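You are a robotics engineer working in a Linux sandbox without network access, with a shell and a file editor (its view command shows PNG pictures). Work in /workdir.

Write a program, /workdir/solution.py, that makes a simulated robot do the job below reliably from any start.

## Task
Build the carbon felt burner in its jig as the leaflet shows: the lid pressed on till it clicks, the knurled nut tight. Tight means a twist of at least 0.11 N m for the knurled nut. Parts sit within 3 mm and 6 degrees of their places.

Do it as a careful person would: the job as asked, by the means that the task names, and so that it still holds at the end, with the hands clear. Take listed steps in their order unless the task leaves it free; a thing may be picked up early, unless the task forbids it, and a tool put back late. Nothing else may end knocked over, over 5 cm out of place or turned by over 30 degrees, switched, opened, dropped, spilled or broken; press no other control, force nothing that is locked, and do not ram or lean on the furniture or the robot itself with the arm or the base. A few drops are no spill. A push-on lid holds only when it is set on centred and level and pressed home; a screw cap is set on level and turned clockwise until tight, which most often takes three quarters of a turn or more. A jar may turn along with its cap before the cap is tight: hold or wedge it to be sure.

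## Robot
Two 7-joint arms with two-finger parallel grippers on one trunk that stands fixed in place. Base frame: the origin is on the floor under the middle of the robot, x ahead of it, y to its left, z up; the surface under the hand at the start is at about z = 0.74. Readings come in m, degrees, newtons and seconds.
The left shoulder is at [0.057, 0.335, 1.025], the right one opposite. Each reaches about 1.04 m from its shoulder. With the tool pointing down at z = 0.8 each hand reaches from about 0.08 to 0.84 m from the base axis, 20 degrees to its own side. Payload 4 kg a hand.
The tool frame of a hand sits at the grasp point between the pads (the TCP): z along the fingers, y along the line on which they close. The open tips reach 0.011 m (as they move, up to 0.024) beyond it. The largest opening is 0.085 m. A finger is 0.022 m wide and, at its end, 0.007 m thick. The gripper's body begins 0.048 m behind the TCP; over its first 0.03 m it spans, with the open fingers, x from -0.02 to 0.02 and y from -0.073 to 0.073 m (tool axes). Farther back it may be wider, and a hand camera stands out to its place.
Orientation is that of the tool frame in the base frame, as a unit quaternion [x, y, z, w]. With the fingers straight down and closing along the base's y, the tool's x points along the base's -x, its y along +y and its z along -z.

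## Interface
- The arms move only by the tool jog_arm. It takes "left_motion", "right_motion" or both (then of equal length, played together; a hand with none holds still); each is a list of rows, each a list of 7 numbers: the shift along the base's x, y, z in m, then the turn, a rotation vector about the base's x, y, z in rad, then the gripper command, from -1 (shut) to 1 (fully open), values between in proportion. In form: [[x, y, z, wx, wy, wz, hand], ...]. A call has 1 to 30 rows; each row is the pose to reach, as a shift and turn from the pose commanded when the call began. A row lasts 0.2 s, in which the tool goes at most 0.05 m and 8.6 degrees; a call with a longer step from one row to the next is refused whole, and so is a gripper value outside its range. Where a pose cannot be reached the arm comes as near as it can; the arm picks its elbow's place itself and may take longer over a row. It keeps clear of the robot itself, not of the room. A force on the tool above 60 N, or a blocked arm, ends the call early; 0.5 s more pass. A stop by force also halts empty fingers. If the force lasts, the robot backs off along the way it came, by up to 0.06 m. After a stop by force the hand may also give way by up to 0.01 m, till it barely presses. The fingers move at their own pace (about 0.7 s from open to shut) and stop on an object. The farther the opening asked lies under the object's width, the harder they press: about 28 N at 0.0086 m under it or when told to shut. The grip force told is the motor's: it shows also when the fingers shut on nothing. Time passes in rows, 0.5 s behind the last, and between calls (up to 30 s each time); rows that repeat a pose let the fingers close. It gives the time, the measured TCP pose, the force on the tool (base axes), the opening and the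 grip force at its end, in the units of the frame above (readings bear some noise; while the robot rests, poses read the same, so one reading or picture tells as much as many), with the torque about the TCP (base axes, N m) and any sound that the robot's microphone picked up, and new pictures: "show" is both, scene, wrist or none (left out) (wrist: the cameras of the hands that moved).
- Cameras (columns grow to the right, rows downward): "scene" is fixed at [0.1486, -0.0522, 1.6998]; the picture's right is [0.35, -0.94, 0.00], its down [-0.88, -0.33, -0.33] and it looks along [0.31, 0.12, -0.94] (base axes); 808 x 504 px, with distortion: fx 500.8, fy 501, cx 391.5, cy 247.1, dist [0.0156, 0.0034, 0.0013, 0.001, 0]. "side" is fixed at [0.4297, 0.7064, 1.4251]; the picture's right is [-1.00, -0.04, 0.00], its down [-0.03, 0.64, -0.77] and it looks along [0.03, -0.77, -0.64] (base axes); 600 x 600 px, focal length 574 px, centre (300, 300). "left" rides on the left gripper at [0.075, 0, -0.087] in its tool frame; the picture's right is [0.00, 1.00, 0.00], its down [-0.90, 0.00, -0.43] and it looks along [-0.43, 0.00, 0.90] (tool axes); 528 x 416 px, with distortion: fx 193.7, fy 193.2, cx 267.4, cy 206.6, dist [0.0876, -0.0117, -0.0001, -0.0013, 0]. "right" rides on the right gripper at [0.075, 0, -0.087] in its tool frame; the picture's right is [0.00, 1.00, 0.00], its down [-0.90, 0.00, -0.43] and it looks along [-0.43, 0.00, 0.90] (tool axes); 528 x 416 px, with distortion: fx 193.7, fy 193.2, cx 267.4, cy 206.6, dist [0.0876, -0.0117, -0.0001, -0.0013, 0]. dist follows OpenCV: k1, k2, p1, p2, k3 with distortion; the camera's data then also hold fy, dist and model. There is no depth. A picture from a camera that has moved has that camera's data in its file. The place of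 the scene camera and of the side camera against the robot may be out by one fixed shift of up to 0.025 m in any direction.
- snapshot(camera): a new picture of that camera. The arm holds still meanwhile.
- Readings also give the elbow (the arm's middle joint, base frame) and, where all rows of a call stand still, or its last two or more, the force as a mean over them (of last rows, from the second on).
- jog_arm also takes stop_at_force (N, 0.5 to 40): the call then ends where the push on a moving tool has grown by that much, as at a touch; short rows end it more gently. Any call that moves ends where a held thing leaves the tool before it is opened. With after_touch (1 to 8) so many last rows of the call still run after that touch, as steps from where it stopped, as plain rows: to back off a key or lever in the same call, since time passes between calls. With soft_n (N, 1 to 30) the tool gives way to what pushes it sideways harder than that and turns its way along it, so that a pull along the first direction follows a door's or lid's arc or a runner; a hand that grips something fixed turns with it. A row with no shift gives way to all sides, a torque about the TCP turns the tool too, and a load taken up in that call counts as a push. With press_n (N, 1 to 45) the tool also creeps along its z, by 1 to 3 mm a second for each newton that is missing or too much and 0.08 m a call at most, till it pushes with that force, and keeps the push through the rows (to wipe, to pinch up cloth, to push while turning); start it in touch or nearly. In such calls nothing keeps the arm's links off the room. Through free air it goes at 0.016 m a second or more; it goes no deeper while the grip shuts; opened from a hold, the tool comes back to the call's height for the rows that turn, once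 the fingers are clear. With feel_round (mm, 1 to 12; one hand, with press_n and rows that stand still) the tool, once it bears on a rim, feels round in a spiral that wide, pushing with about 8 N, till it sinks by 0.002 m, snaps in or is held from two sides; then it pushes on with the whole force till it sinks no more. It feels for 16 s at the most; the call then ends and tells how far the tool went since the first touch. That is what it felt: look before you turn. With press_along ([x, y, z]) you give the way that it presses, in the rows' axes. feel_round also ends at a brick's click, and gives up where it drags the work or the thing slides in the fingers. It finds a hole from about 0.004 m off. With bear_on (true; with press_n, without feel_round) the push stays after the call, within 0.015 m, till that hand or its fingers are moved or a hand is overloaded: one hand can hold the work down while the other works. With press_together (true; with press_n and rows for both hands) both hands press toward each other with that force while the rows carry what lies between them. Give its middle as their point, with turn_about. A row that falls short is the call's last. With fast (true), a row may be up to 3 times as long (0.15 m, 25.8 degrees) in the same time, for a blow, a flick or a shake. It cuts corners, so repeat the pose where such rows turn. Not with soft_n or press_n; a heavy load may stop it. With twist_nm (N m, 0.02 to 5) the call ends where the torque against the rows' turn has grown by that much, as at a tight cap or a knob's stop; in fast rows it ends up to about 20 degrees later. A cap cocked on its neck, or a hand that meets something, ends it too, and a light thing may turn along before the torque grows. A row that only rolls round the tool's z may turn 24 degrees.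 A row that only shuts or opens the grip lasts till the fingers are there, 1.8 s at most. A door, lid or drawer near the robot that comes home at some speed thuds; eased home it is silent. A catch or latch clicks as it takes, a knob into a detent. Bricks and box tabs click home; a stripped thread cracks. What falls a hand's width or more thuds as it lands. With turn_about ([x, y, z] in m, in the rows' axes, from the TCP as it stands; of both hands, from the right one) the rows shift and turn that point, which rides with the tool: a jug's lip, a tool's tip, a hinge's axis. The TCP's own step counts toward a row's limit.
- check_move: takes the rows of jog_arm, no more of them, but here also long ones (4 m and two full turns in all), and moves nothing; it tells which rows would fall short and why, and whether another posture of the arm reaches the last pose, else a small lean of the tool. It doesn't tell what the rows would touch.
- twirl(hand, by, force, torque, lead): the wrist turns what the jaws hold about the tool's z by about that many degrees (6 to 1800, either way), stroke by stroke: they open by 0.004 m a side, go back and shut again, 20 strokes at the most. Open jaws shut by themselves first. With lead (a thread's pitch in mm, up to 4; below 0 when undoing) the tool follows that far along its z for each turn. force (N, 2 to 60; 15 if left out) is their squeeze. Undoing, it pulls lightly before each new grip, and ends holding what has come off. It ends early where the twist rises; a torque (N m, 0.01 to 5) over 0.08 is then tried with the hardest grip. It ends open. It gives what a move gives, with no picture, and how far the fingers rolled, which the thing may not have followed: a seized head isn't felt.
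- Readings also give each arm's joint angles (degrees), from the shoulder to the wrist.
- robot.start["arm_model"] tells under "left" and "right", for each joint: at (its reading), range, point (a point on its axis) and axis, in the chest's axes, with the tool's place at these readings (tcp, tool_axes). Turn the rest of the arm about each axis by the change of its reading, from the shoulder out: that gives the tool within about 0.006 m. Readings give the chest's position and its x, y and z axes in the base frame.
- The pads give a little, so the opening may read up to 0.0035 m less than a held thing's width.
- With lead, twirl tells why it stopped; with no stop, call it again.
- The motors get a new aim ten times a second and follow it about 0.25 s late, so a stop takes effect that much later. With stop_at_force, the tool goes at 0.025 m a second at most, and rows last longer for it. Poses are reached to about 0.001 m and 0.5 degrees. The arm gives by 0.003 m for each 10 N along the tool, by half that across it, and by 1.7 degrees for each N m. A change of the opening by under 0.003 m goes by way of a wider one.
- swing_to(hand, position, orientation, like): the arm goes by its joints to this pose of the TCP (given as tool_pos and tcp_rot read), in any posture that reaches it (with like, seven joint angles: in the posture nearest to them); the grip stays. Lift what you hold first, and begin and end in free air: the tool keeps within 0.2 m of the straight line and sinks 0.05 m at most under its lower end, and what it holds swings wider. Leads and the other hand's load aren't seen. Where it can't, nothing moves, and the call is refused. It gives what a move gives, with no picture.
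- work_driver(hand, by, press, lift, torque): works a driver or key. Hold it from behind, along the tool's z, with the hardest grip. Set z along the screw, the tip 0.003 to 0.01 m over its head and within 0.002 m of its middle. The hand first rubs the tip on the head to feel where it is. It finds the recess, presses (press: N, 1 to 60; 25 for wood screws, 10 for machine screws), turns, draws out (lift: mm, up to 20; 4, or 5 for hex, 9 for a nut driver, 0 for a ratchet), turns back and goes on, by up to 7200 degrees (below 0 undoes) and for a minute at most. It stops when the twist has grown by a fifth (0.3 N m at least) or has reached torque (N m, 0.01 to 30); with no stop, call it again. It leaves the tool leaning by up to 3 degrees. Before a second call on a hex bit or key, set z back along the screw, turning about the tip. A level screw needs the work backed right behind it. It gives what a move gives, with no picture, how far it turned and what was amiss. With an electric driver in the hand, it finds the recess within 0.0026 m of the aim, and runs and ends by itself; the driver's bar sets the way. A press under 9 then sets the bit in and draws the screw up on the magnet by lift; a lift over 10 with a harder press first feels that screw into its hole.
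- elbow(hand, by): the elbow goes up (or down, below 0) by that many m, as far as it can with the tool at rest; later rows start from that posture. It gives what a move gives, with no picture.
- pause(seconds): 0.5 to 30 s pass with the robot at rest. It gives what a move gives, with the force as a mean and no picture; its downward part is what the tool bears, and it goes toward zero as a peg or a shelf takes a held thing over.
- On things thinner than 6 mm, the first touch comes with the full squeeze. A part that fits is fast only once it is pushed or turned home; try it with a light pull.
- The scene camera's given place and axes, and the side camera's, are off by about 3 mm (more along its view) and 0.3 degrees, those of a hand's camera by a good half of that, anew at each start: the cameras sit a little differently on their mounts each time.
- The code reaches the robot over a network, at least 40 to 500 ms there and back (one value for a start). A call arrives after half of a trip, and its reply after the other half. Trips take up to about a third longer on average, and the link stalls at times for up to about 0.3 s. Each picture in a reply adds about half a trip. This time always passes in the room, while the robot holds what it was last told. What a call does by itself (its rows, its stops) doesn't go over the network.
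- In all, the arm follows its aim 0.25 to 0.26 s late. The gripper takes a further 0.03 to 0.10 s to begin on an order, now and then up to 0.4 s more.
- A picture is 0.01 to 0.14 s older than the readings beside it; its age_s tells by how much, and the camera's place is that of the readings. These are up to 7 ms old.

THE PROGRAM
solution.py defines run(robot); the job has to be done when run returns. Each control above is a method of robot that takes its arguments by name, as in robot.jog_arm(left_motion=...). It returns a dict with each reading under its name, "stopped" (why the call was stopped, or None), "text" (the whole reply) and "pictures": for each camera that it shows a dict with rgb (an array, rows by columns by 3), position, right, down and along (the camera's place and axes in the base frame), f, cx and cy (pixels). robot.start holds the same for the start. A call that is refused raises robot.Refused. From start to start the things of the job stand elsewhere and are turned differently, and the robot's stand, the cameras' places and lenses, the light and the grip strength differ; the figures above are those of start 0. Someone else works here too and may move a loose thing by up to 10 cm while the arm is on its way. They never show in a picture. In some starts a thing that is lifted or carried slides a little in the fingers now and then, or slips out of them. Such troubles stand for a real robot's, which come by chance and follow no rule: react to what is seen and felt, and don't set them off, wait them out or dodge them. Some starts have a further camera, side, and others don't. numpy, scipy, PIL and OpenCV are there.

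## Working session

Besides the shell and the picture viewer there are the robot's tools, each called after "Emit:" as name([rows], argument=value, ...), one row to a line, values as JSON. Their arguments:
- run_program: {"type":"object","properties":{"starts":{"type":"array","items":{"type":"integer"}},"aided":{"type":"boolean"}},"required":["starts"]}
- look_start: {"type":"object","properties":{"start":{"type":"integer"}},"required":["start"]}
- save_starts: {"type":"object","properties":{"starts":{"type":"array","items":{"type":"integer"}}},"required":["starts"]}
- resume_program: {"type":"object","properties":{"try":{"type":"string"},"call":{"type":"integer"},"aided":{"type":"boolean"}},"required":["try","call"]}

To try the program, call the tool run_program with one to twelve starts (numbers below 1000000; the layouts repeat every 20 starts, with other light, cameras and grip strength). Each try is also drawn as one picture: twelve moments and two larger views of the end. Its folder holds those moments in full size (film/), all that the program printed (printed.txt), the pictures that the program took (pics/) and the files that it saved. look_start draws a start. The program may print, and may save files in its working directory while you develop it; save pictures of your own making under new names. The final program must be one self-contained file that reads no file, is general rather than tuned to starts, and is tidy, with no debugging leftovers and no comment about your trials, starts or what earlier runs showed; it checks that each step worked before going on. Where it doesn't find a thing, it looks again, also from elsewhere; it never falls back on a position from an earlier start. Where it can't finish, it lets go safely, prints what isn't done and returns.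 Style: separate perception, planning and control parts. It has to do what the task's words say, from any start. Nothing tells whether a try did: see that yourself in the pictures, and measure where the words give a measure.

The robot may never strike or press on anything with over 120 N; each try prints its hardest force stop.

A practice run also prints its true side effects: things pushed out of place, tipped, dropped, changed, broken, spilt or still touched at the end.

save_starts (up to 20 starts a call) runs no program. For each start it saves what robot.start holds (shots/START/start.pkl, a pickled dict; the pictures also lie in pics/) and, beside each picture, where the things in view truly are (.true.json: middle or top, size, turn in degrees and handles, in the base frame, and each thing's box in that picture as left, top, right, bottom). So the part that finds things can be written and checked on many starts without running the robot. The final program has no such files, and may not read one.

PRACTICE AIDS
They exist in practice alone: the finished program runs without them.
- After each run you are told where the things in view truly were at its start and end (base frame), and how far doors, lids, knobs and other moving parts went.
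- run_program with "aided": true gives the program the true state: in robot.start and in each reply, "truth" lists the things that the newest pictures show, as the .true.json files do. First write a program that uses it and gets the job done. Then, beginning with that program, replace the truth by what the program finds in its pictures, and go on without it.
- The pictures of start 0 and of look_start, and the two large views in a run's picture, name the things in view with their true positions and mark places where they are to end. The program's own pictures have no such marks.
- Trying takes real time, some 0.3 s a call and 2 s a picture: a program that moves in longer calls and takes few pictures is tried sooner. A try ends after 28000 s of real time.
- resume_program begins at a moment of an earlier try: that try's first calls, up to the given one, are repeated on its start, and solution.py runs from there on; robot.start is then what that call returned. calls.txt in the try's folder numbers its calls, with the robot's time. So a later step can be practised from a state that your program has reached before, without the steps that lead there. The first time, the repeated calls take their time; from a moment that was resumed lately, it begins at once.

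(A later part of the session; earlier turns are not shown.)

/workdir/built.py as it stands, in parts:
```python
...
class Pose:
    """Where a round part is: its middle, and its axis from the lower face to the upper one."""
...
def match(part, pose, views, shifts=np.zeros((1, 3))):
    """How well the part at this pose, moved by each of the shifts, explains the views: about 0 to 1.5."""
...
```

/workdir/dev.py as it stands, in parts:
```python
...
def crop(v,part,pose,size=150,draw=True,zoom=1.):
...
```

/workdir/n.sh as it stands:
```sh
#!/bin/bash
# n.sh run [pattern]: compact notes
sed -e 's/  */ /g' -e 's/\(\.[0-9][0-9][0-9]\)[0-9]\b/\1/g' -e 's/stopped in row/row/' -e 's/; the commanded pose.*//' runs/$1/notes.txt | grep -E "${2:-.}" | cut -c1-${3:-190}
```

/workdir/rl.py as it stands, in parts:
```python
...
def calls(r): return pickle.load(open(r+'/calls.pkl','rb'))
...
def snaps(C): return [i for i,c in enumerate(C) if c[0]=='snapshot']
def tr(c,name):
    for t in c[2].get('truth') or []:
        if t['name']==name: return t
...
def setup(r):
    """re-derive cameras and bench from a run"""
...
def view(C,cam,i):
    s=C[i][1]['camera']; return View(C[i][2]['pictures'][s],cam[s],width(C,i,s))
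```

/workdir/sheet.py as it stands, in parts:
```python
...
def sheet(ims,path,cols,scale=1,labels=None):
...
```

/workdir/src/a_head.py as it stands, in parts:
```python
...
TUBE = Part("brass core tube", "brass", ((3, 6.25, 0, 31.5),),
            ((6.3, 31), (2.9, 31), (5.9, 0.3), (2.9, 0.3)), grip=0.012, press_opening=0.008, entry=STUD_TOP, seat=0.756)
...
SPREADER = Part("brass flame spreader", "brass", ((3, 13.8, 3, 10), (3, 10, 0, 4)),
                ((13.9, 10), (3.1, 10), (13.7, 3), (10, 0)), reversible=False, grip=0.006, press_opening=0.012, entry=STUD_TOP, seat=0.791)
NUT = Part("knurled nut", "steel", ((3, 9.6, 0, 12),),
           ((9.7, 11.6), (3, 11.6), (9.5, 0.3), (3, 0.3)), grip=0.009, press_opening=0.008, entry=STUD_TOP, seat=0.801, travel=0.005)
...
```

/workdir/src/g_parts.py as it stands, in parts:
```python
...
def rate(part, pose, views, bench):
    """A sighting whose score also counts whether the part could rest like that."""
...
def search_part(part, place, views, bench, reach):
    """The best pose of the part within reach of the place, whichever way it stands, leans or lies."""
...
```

```bash
cd /workdir && for r in 014_start9 014_start10; do ./n.sh $r | grep -v -E "entry|closed|touch|File|~|\^|survey|offset|grasp .* tilt 0|close .* -?0. -?0. 1" | cut -c1-170; done
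```

```text
 54 tin [ 0.424 -0.049 0. ] board [ 0.394 -0.050 0. ] 0.061 leaflet (array([ 0.589, -0.114, 0.74 ]), array([1., 0., 0.]))
 62 close brass core tube [ 0.542 -0.111 0.748 ] [ 0.960 -0.003 0.279] 1.1
 73 close brass core tube [ 0.543 -0.111 0.746] [-0.999 -0.016 0. ] 1.02
 75 grasp right yaw -179 tilt 44 cost 3.08 held [-0.006 0. 0.024] [-0.707 -0. -0.707] asked 2
 88 set down at [ 0.686 -0.859 0.866] [-0.8 -1. -0.5] 0.012
 98 close brass core tube [ 0.429 -0.215 0.767] [-0. 0. 1.] 1.34
110 in hand [ 0.693 0. 29.25 ] [ 1.166 0.696 29.253] 1.22 [ 1.063 0.923 29.255] 1.14 free [-1.325 0.448 32.592] [ 0.010 0.025 -0.999] 1.18 0.012
114 down [ 0.813 -0.206 -0.004] [0. 0.6 0.4] True
128 SEATED brass core tube -0.4 [ 1.084 -0.612 -0.986] 0.1 0.75 tin [ 0.424 -0.049 0. ] t 262.5
136 close carbon felt coil [ 0.407 -0.137 0.763] [-0. 0. 1.] 1.42
148 in hand [-0.768 0. 26.299] [-0.803 0.317 26.307] 1.28 [-1.013 0.253 26.316] 1.17 free [ 1.105 0.594 23.977] [-0.039 -0.021 -0.999 ] 1.1 0.030
151 down [ 0.133 0.397 -0.212] [-0.2 0.3 0.3] True
166 SEATED carbon felt coil -0.0 [ 0.038 -0.007 -0.911] 0.1 0.85 tin [ 0.425 -0.050 0. ] t 322.1
176 close drilled inner wall [0.720 0.413 0.757] [-0.999 -0.022 0. ] 0.32
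183 search gauze cover [0.562 0.378 0.761] 90 0.58
183 search knurled nut [0.619 0.382 0.749] 89 0.6
202 search brown burner lid [0.458 0.138 0.762] 0 1.41
202 search white wick ring [ 0.514 -0.213 0.762] 0 1.33
202 search brass flame spreader [ 0.521 -0.033 0.756] 0 1.32
202 search drilled inner wall [ 0.242 -0.052 0.752] 0 1.23
202 search knurled nut [0.292 0.058 0.757] 0 1.27
202 search gauze cover [ 0.433 -0.353 0.744] 0 1.12
209 close drilled inner wall [ 0.243 -0.051 0.751] [0. 0. 1.] 1.2
221 in hand [ 0.048 0. 27.202] [-0.153 0.216 27.207] 1.13 [ 0.213 0.063 27.196 ] 0.78 free [ 0.137 0.128 27.044] [ 0.019 0.002 -0.999] 0.79 0.035
221 SLID
227 set down at [ 0.142 -0.209 0.214] [-0.9 0.3 0. ] 0.035
237 close drilled inner wall [ 0.429 -0.170 0.763] [-0. 0. 1.] 1.21
249 in hand [-1.246 0. 25.2 ] [-1.215 0.457 25.202] 1.1 [-0.912 0.257 25.192] 0.74 free [-0.558 0.259 24.438] [ 0.017 0.007 -0.999] 0.74 0.035
249 SLID
255 set down at [ 0.447 -0.278 0.73 ] [ 0.6 -0.1 0.2] 0.035
265 close drilled inner wall [ 0.429 -0.170 0.763] [0. 0. 1.] 1.21
277 in hand [ 0.327 0. 26.300] [ 0.092 0.465 26.3 ] 1.06 [ 0.321 0.207 26.294] 0.79 free [-0.464 0.156 27.267] [ 0.022 0.011 -0.999] 0.81 0.035
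280 down [ 0.320 -0.182 0.002] [ 0.5 -0.3 0.6] True
295 SEATED drilled inner wall -0.7 [ 0.021 -0.804 0.155] 0.0 0.92 tin [ 0.425 -0.050 0. ] t 529.2
303 close white wick ring [ 0.515 -0.212 0.762] [-0. 0. 1.] 1.4
315 in hand [ 0.778 0. 23.298] [ 0.949 0.233 23.315] 1.06 [ 0.981 0.203 23.322] 1.13 free [ 1.545 0.206 22.614] [-0.013 -0.001 -0.999] 1.12 0.050
318 down [ 0.513 -0.17 21.781 ] [ 0.2 0.3 -0.4] True
319 felt [-0.086 1.43 -0.319 ] [ 0.3 -0.6 6.2] None
320 centred [-0.186 0.63 0.281 ] [1.8 1.4 5.5]
335 SEATED white wick ring -0.4 [-0.266 0.251 -0.344] 0.4 1.39 tin [ 0.425 -0.05 0. ] t 603.8
345 close brown burner lid [0.458 0.139 0.762] [-0. 0. 1.] 1.47
357 in hand [-0.055 0. 18.7 ] [ 0.284 0.176 18.699] 1.37 [ 0.445 0.158 18.696] 1.37 free [-2.257 0.186 21.259] [ 0.009 0.000 -1. ] 1.33 0.060
360 down [ 0.273 -0.385 -2.697] [-0.5 0.5 0.1] True
367 press 22 [-0.260 -0.853 -1.091 ] [-4.9 4.7 22.5] {'snap'}
376 SEATED brown burner lid -1.1 [ 0.639 -0.048 -0.730] 0.3 1.31 tin [ 0.424 -0.050 0. ] t 670.0
386 close gauze cover [ 0.433 -0.352 0.744 ] [0. 0. 1.] 1.25
398 in hand [-0.082 -0. 21.300] [-0.262 0.284 21.295] 0.93 [-0.218 0.331 21.290] 0.91 free [ 1.063 0.354 19.543] [-0.033 -0.006 -0.999] 0.9 0.042
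401 down [-0.120 0.154 0.306] [-0.1 -0.9 0.8] True
416 SEATED gauze cover 0.2 [-0.066 0.306 0.458] 0.1 1.0 tin [ 0.424 -0.050 0. ] t 733.3
436 in hand [ 0.496 0. 23.402 ] [ 0.421 0.436 23.402] 1.32 [ 1.058 0.616 23.408 ] 1.21 free [-3.130 0.230 29.166] [ 0.03 0.016 -0.999] 1.22 0.026
439 down [ 0.199 -0.126 0.295 ] [ 0. -0.4 1.3] True
454 SEATED brass flame spreader -0.0 [ 0.582 -0.284 -1.133] 0.1 1.28 tin [ 0.424 -0.050 0. ] t 787.6
464 close knurled nut [0.292 0.058 0.758 ] [-0. -0. 1.] 1.29
476 in hand [-1.099 0. 19.898] [-1.161 0.140 19.894 ] 1.09 [-1.054 0.134 19.891] 1.09 free [-5.338 0.225 25.078] [ 0.099 0.003 -0.995 ] 1.14 0.02
479 down [ 0.146 -0.016 0.007] [ 0.9 0. -1.5] True
481 twirl [ 0.425 -0.049 0.830] ['time: 900.5', 'fingers rolled: 970.0', 'strokes: 6']
482 twirl [ 0.425 -0.049 0.829] ['time: 969.9', 'fingers rolled: 890.0', 'strokes: 6']
483 twirl [ 0.425 -0.049 0.83 ] ['time: 1007.6', 'fingers rolled: 322.0', 'strokes: 4', 'stopped: the twist at the wrist rose to the torque asked for']
498 tighten 0.2 True 0.019 [ 0.01 -0.02 -0.06] -15.114 row 7 (left hand): the torque grew by the amount asked
509 SEATED knurled nut -0.1 [ 0.337 0.171 -0.131] 0.2 1.28 tin [ 0.424 -0.050 0. ] t 1052.4
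 54 tin [0.574 0.000 0. ] board [0.544 0. 0. ] 0.101 leaflet (array([0.79601218, 0.04465122, 0.74 ]), array([0.99756405, 0.06975647, 0. ]))
 62 close brass core tube [ 0.505 -0.050 0.767] [-0. -0. 1.] 1.36
 74 in hand [ 0.119 0. 27.35 ] [ 0.350 -0.155 27.352] 1.17 [ 0.315 0.186 27.355] 1.16 free [-4.737 0.156 33.554] [ 0.032 -0.009 -0.999] 1.19 0.012
 78 down [ 0.521 -0.035 -0.104] [0.2 0. 0.7] True
 92 SEATED brass core tube -0.5 [ 0.567 0.170 -0.615 ] 0.1 0.86 tin [0.574 0.000 0. ] t 170.3
102 close carbon felt coil [0.481 0.017 0.763] [-0. -0. 1.] 1.45
114 in hand [ 0.002 -0. 26.201] [ 0.036 0.026 26.199] 1.35 [ 0.027 0.034 26.2 ] 1.13 free [-4.120 -0.253 31.243] [ 0.06 0.015 -0.998] 1.14 0.029
117 down [-0.152 -0.547 -0.299] [0.1 0. 0.9] True
132 SEATED carbon felt coil -0.1 [-0.716 -0.208 -0.066] 0.2 0.83 tin [0.574 0.000 0. ] t 232.8
140 close drilled inner wall [0.536 0.199 0.764] [0. 0. 1.] 1.24
152 in hand [-0.027 -0. 27.500] [-0.303 0.080 27.504] 1.12 [-0.034 0.063 27.504] 0.9 free [-0.466 -0.010 28.142] [ 0.004 -0.007 -1. ] 0.93 0.035
155 down [0.444 1.114 0.095] [-0.4 0.6 0.3] True
170 SEATED drilled inner wall -0.4 [ 0.362 1.067 -0.305 ] 0.0 1.01 tin [0.574 0.000 0. ] t 286.9
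178 close white wick ring [0.516 0.096 0.762] [0. 0. 1.] 1.42
190 in hand [-0.136 0. 24.497] [-0.339 0.036 24.514] 1.17 [-0.296 -0.009 24.524] 1.11 free [-1.395 -0.024 25.984] [ 0.017 0.008 -0.999] 1.12 0.050
193 down [ 0.381 0.195 -0.019] [ 0.2 -0.2 1.1] True
208 SEATED white wick ring -0.4 [ 0.306 0.191 -0.838] 0.1 1.38 tin [0.574 0.000 0. ] t 340.5
218 close brown burner lid [ 0.400 -0.033 0.758 ] [-0.284 -0.019 0.958] 1.35
230 close brown burner lid [ 0.400 -0.033 0.758] [-0.307 -0.018 0.951] 1.38
231 grasp right yaw -9 tilt 17 cost 0.43 held [0. 0. 0.020] [ 0. 0. -1.] asked 1
243 set down at [-0.361 0.407 -0.503] [-0.4 0.4 0.3] 0.060
253 close brown burner lid [ 0.459 -0.074 0.761] [-0. 0. 1.] 1.46
265 in hand [ 0.304 -0. 18.297] [ 0.512 -0.024 18.301] 1.38 [ 0.787 -0.094 18.301] 1.37 free [ 0.891 -0.070 18.177] [ 0.003 -0.001 -1. ] 1.37 0.060
268 down [-0.055 0.750 -2.901] [-0.7 -1.2 1.2] True
275 press 22 [ 1.094 1.209 -0.891 ] [-6.3 -4.1 20.8] {'snap'}
284 SEATED brown burner lid -0.9 [ 0.805 0.716 -1.014] 0.3 1.33 tin [ 0.574 -0. 0. ] t 450.2
292 close gauze cover [ 0.521 -0.151 0.755] [0. 0. 1.] 1.28
304 in hand [ 1.191 0. 20.2 ] [ 1.607 -0.055 20.195] 0.9 [ 1.634 -0.061 20.198] 0.8 free [ 1.430 -0.042 20.384] [ 0.014 -0.000 -0.999] 0.81 0.043
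307 down [ 0.073 -0.048 0.503 ] [-0.4 0.6 1.2] True
322 SEATED gauze cover 0.2 [ 0.403 0.262 -0.111] 0.0 0.98 tin [ 0.574 -0. 0. ] t 502.5
330 close brass flame spreader [ 0.490 -0.264 0.744] [-0. -0. 1.] 1.44
342 in hand [ 0.107 0. 22.700] [ 0.417 0.096 22.699 ] 1.31 [ 0.540 -0.009 22.703 ] 1.24 free [-2.199 -0.071 26.361] [ 0.036 0.008 -0.999] 1.27 0.027
345 down [ 0.915 -0.246 0.299 ] [-0.4 0.7 -0.3] True
360 SEATED brass flame spreader -0.2 [ 1.419 -0.264 -0.950] 0.1 1.26 tin [ 0.574 -0. 0. ] t 554.8
368 close knurled nut [ 0.701 -0.196 0.745] [-0. -0. 1.] 1.29
380 in hand [-0.068 0. 21.1 ] [ 0.132 -0.178 21.095 ] 1.17 [ 0.254 -0.185 21.093] 1.11 free [-4.053 -0.107 26.35 ] [ 0.096 0.003 -0.995] 1.15 0.019
383 down [-0.298 0.127 -4.394] [-0.5 -0.6 1.2] False
385 twirl [ 0.574 -0.001 0.829] ['time: 650.2', 'fingers rolled: 1030.0', 'strokes: 6']
386 twirl [ 0.574 -0.001 0.830] ['time: 720.2', 'fingers rolled: 920.0', 'strokes: 6']
387 twirl [0.574 0.000 0.833] ['time: 789.7', 'fingers rolled: 900.0', 'strokes: 6']
388 twirl [0.573 0.001 0.834] ['time: 859.6', 'fingers rolled: 900.0', 'strokes: 6']
389 twirl [ 0.574 -0.000 0.837] ['time: 901.4', 'fingers rolled: 350.0', 'strokes: 3', 'stopped: the grip shut on nothing']
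404 tighten 0.2 False 0.019 [-0.03 -0.02 0. ] -89.837 None
409 tighten 0.18 False 0.019 [0. 0. 0.01] -89.919 None
414 tighten 0.16 False 0.019 [ 0.02 -0.01 0. ] -90.161 None
419 tighten 0.15 False 0.019 [0.04 0.02 0.02] -89.838 None
Traceback (most recent call last):
<run_path>.Trouble: the knurled nut is not tight
```

```bash
cd /workdir
python3 - <<'E'
from rl import *
C=calls('runs/014_start0')
for i in range(69,77):
    n,k,r=C[i]; print(i+1,n,r.get('time'),r.get('left_tool_pos'),r.get('left_width'),r.get('stopped'),r.get('heard'),len(k.get('left_motion',[])),(tr(C[i],TUBE.name) or {}).get('centre'))
for run,name in (('014_start9',TUBE.name),('014_start10',NUT.name),('014_start1',NUT.name),('014_start0',NUT.name),('014_start0',SPREADER.name)):
    C=calls('runs/'+run); last=None
    for i,c in enumerate(C):
        t=tr(c,name)
        if t and t.get('tilt')!=last and i<620: last=t.get('tilt'); print(run,i,{k:v for k,v in t.items() if k not in('name','box')})
E
```

```text
70 jog_arm 157.1 [0.4872, 0.1543, 0.7964] 0.0124 None None 1 [0.488, 0.154, 0.768]
71 jog_arm 158.5 [0.4872, 0.1542, 0.7964] 0.0124 None None 2 [0.488, 0.154, 0.768]
72 snapshot None None None None None 0 [0.488, 0.154, 0.768]
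73 jog_arm 161.2 [0.4873, 0.1546, 0.8164] 0.0124 None None 4 [0.488, 0.155, 0.788]
74 jog_arm 162.6 [0.4872, 0.1537, 0.8653] 0.0039 None None 2 [0.487, 0.152, 0.77]
75 jog_arm 163.7 [0.487, 0.1535, 0.8648] 0.0039 stopped in row 1 (left hand): the held thing left the tool; the commanded pose is now the measured one None 9 [0.486, 0.157, 0.768]
76 jog_arm 165.8 [0.3753, 0.0595, 0.9204] 0.0854 None None 6 [0.486, 0.157, 0.768]
77 snapshot None None None None None 0 [0.486, 0.157, 0.768]
014_start9 0 {'centre': [0.544, -0.111, 0.746], 'size': [0.013, 0.012, 0.032], 'yaw': -90.0, 'tilt': 90, 'foot_top_z': [0.737, 0.755]}
014_start9 83 {'centre': [0.473, -0.161, 0.84], 'size': [0.013, 0.012, 0.032], 'yaw': 3.0, 'tilt': 135, 'foot_top_z': [0.823, 0.857]}
014_start9 84 {'centre': [0.428, -0.217, 0.851], 'size': [0.013, 0.012, 0.032], 'yaw': 10.0, 'tilt': 179, 'foot_top_z': [0.835, 0.867]}
014_start9 88 {'centre': [0.43, -0.216, 0.768], 'size': [0.013, 0.012, 0.032], 'yaw': 10.0, 'tilt': 180, 'foot_top_z': [0.752, 0.783]}
014_start10 0 {'centre': [0.702, -0.197, 0.746], 'size': [0.02, 0.019, 0.012], 'yaw': -63.0, 'tilt': 180, 'foot_top_z': [0.74, 0.752]}
014_start10 412 {'centre': [0.574, 0.0, 0.808], 'size': [0.02, 0.019, 0.012], 'yaw': -31.0, 'tilt': 179, 'foot_top_z': [0.801, 0.814]}
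014_start10 414 {'centre': [0.575, -0.001, 0.807], 'size': [0.02, 0.019, 0.012], 'yaw': -121.0, 'tilt': 180, 'foot_top_z': [0.801, 0.813]}
014_start10 418 {'centre': [0.574, -0.001, 0.807], 'size': [0.02, 0.019, 0.012], 'yaw': 149.0, 'tilt': 179, 'foot_top_z': [0.801, 0.814]}
014_start10 419 {'centre': [0.574, -0.001, 0.807], 'size': [0.02, 0.019, 0.012], 'yaw': 147.0, 'tilt': 180, 'foot_top_z': [0.801, 0.813]}
014_start1 0 {'centre': [0.641, -0.066, 0.75], 'size': [0.02, 0.019, 0.012], 'yaw': 98.0, 'tilt': 90, 'foot_top_z': [0.736, 0.763]}
014_start1 565 {'centre': [0.642, -0.069, 0.75], 'size': [0.02, 0.019, 0.012], 'yaw': 99.0, 'tilt': 91, 'foot_top_z': [0.736, 0.763]}
014_start1 573 {'centre': [0.461, -0.154, 0.762], 'size': [0.02, 0.019, 0.012], 'yaw': 90.0, 'tilt': 90, 'foot_top_z': [0.748, 0.775]}
014_start0 0 {'centre': [0.585, -0.125, 0.75], 'size': [0.02, 0.019, 0.012], 'yaw': 106.0, 'tilt': 46, 'foot_top_z': [0.737, 0.764]}
014_start0 0 {'centre': [0.586, 0.044, 0.749], 'size': [0.028, 0.027, 0.01], 'yaw': -20.0, 'tilt': 30, 'foot_top_z': [0.736, 0.762]}
014_start0 443 {'centre': [0.472, 0.0, 0.848], 'size': [0.028, 0.027, 0.01], 'yaw': -31.0, 'tilt': 32, 'foot_top_z': [0.834, 0.862]}
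014_start0 448 {'centre': [0.463, -0.005, 0.811], 'size': [0.028, 0.027, 0.01], 'yaw': -35.0, 'tilt': 3, 'foot_top_z': [0.805, 0.816]}
014_start0 450 {'centre': [0.461, -0.008, 0.8], 'size': [0.028, 0.027, 0.01], 'yaw': -35.0, 'tilt': 9, 'foot_top_z': [0.792, 0.807]}
014_start0 451 {'centre': [0.465, -0.006, 0.804], 'size': [0.028, 0.027, 0.01], 'yaw': -36.0, 'tilt': 8, 'foot_top_z': [0.796, 0.812]}
014_start0 452 {'centre': [0.411, -0.017, 0.757], 'size': [0.028, 0.027, 0.01], 'yaw': -117.0, 'tilt': 180, 'foot_top_z': [0.752, 0.762]}
```

```bash
cd /workdir && cat > a2.py <<'E'
from rl import *
ims=[]
for run,idx in (('011_start18',(338,341,350,354)),('014_start9',(459,463,472,475)),('014_start10',(364,367,376,379)),('014_start1',(495,498,502,506)),('014_start1',(579,582,586,590))):
    C,cam,bench=setup('runs/'+run); S=snaps(C)
    for j in idx:
        i=min(S,key=lambda s:abs(s-j)); v=view(C,cam,i); t=tr(C[i],NUT.name)
        ims.append(crop(v,NUT,Pose(np.array(t['centre'])),220,draw=False))
sheet(ims,'v/a2.png',4)
E
OMP_NUM_THREADS=1 python3 a2.py
```

```text
(no output)
```

View /workdir/v/a2.png

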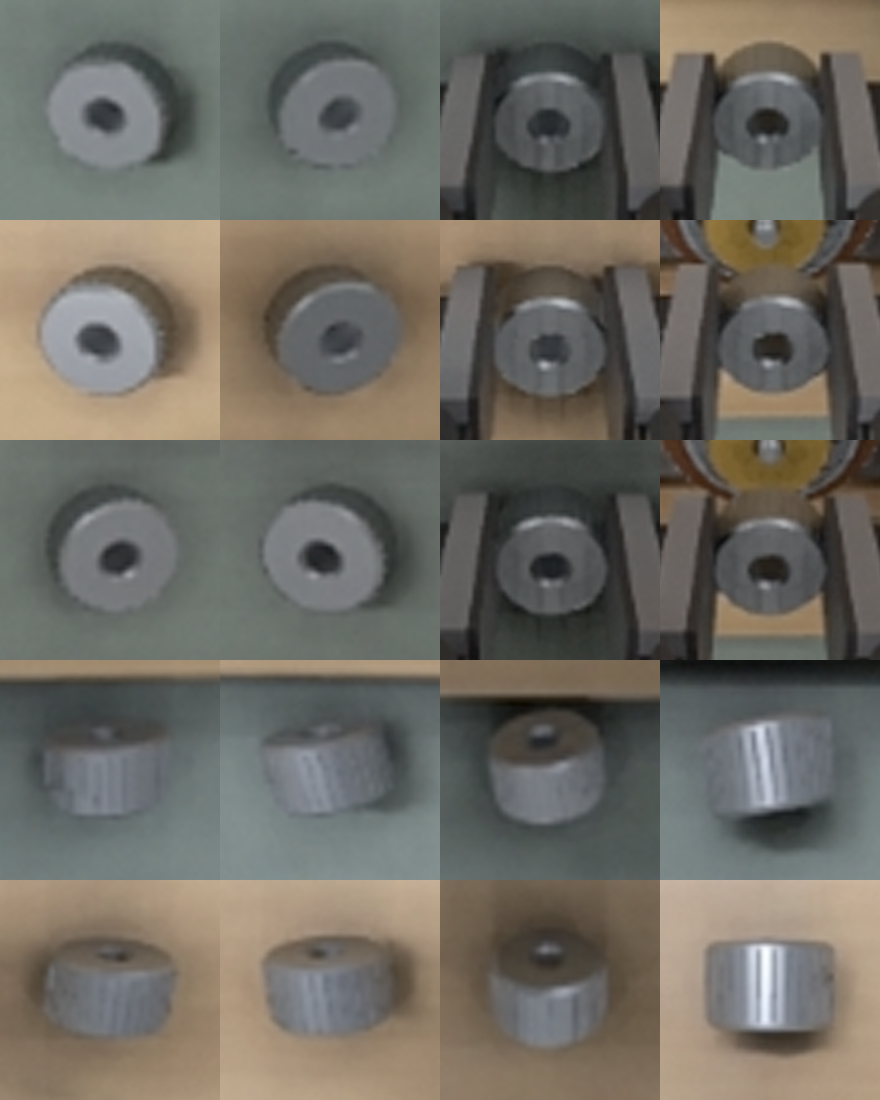

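```bash
cd /workdir && cat > a2.py <<'E'
from rl import *
ims=[]
for run,idx in (('014_start0',(100,103,111,115)),('014_start10',(58,61,69,73)),('014_start9',(94,97,105,109)),('014_start9',(58,61,66,69))):
    C,cam,bench=setup('runs/'+run); S=snaps(C)
    for j in idx:
        i=min(S,key=lambda s:abs(s-j)); v=view(C,cam,i); t=tr(C[i],TUBE.name)
        ims.append(crop(v,TUBE,Pose(np.array(t['centre'])),220,draw=False,zoom=.7))
sheet(ims,'v/a2.png',4)
E
OMP_NUM_THREADS=1 python3 a2.py
```

```text
(no output)
```

View /workdir/v/a2.png

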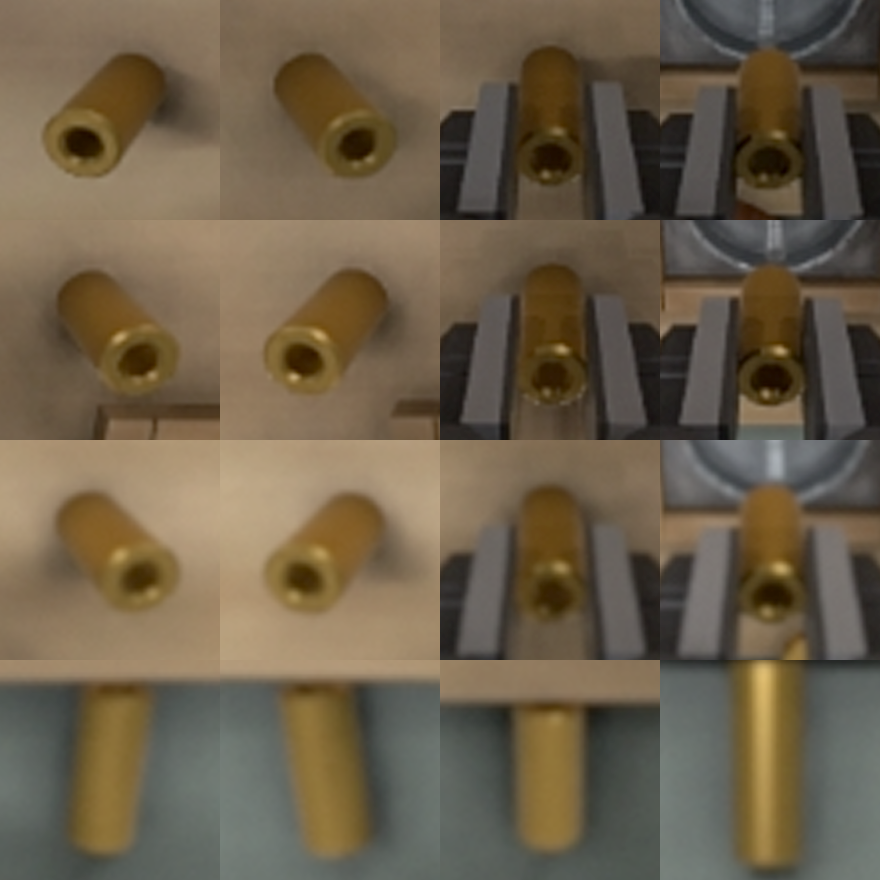

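```bash
cd /workdir && cat > a3.py <<'E'
from rl import *
C=calls('runs/014_start1')
for a,b in ((516,526),(634,642),(807,815)):
  for i in range(a,b):
    n,k,r=C[i]; t=tr(C[i],NUT.name) or {}; print(i+1,n,r.get('right_tool_pos'),r.get('right_width'),(r.get('stopped') or '')[28:60],r.get('heard'),len(k.get('right_motion',[])),t.get('centre'))
C,cam,bench=setup('runs/014_start0'); S=snaps(C)
idx=[i for i in S if 411<i<434]; vs=[view(C,cam,i) for i in idx]; print(idx,[v.position for v in vs])
P=np.array([0.586,0.044,0.749]); ims=[]
s2=search_part(SPREADER,P,vs[:2],bench,.012); s5=search_part(SPREADER,P,vs,bench,.012)
for s in (s2,s5):
    print(s.pose,s.score,[round(match(SPREADER,s.pose,[v])[0],2) for v in vs],rate(SPREADER,s.pose,vs,bench).score)
    ims+=[crop(v,SPREADER,s.pose,190) for v in vs]
idx=[i for i in snaps(calls('runs/014_start1')) if 491<i<512]
C,cam,bench=setup('runs/014_start1'); vs=[view(C,cam,i) for i in idx]; P=np.array([0.641,-0.066,0.75])
s5=search_part(NUT,P,vs,bench,.012); print(s5.pose,s5.score); ims+=[crop(v,NUT,s5.pose,190) for v in vs]
sheet(ims,'v/a2.png',5)
E
OMP_NUM_THREADS=1 python3 a3.py
```

```text
517 jog_arm [0.6468, -0.066, 0.7733] 0.0186  None 1 [0.641, -0.067, 0.75]
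518 jog_arm [0.6468, -0.066, 0.7733] 0.0186  None 2 [0.641, -0.067, 0.75]
519 jog_arm [0.6469, -0.0662, 0.7828] 0.0101 ): the held thing left the tool; None 4 [0.642, -0.069, 0.75]
520 jog_arm [0.6481, -0.0666, 0.8654] 0.0101  None 4 [0.642, -0.069, 0.75]
521 jog_arm [0.4648, -0.1559, 0.8668] 0.0101  None 9 [0.642, -0.069, 0.75]
522 jog_arm [0.4659, -0.1549, 0.8159] 0.0101  None 3 [0.642, -0.069, 0.75]
523 jog_arm [0.4663, -0.1544, 0.7903] 0.0101  None 7 [0.642, -0.069, 0.75]
524 jog_arm [0.4657, -0.1545, 0.7804] 0.0101  None 11 [0.642, -0.069, 0.75]
525 jog_arm [0.4658, -0.1545, 0.7805] 0.0333  None 1 [0.642, -0.069, 0.75]
526 jog_arm [0.4666, -0.155, 0.8211] 0.0333  None 6 [0.642, -0.069, 0.75]
635 jog_arm [0.4544, -0.1544, 0.7846] 0.0333  None 11 [0.461, -0.154, 0.762]
636 jog_arm [0.4544, -0.1544, 0.7851] 0.0189  None 1 [0.461, -0.154, 0.762]
637 jog_arm [0.4544, -0.1544, 0.7851] 0.0189  None 2 [0.461, -0.154, 0.762]
638 jog_arm [0.4549, -0.1528, 0.798] 0.0094 ): the held thing left the tool; None 4 [0.46, -0.151, 0.762]
639 jog_arm [0.4529, -0.1529, 0.8649] 0.0094  None 3 [0.46, -0.151, 0.762]
640 jog_arm [0.4536, -0.1554, 0.8155] 0.0094  None 3 [0.46, -0.151, 0.762]
641 jog_arm [0.4548, -0.1552, 0.7952] 0.0094 ): the force on the tool changed None 7 [0.46, -0.15, 0.762]
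642 jog_arm [0.4548, -0.1552, 0.7952] 0.0334  None 1 [0.46, -0.151, 0.762]
808 jog_arm [0.4539, -0.1532, 0.7856] 0.0187  None 1 [0.461, -0.153, 0.762]
809 jog_arm [0.4539, -0.1532, 0.7856] 0.0187  None 2 [0.461, -0.153, 0.762]
810 jog_arm [0.4531, -0.1547, 0.7952] 0.0104 ): the held thing left the tool; None 4 [0.461, -0.153, 0.762]
811 jog_arm [0.4538, -0.1545, 0.8658] 0.0104  None 3 [0.461, -0.153, 0.762]
812 jog_arm [0.455, -0.1539, 0.8653] 0.0104  None 1 [0.461, -0.153, 0.762]
813 jog_arm [0.4544, -0.1545, 0.8144] 0.0104  None 3 [0.461, -0.153, 0.762]
814 jog_arm [0.454, -0.1536, 0.7926] 0.0104 ): the force on the tool changed None 7 [0.461, -0.154, 0.761]
815 jog_arm [0.454, -0.1536, 0.7926] 0.0333  None 1 [0.461, -0.154, 0.762]
[416, 420, 424, 428, 432] [array([0.53, 0.09, 0.9 ]), array([ 0.53, -0.01,  0.9 ]), array([0.48, 0.05, 0.9 ]), array([0.58, 0.04, 0.9 ]), array([ 0.62, -0.03,  0.9 ])]
Pose(centre=array([0.59, 0.04, 0.75]), axis=array([0.5 , 0.  , 0.87])) 1.254206030869352 [np.float64(1.27), np.float64(1.31), np.float64(1.14), np.float64(1.36), np.float64(1.31)] 1.2425288466224862
Pose(centre=array([0.59, 0.04, 0.75]), axis=array([ 0., -0.,  1.])) 1.2216272002982034 [np.float64(1.11), np.float64(1.11), np.float64(0.94), np.float64(1.3), np.float64(1.21)] 1.1745513910718284
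Pose(centre=array([ 0.64, -0.07,  0.75]), axis=array([0.99, 0.14, 0.  ])) 1.0041224988318669
```

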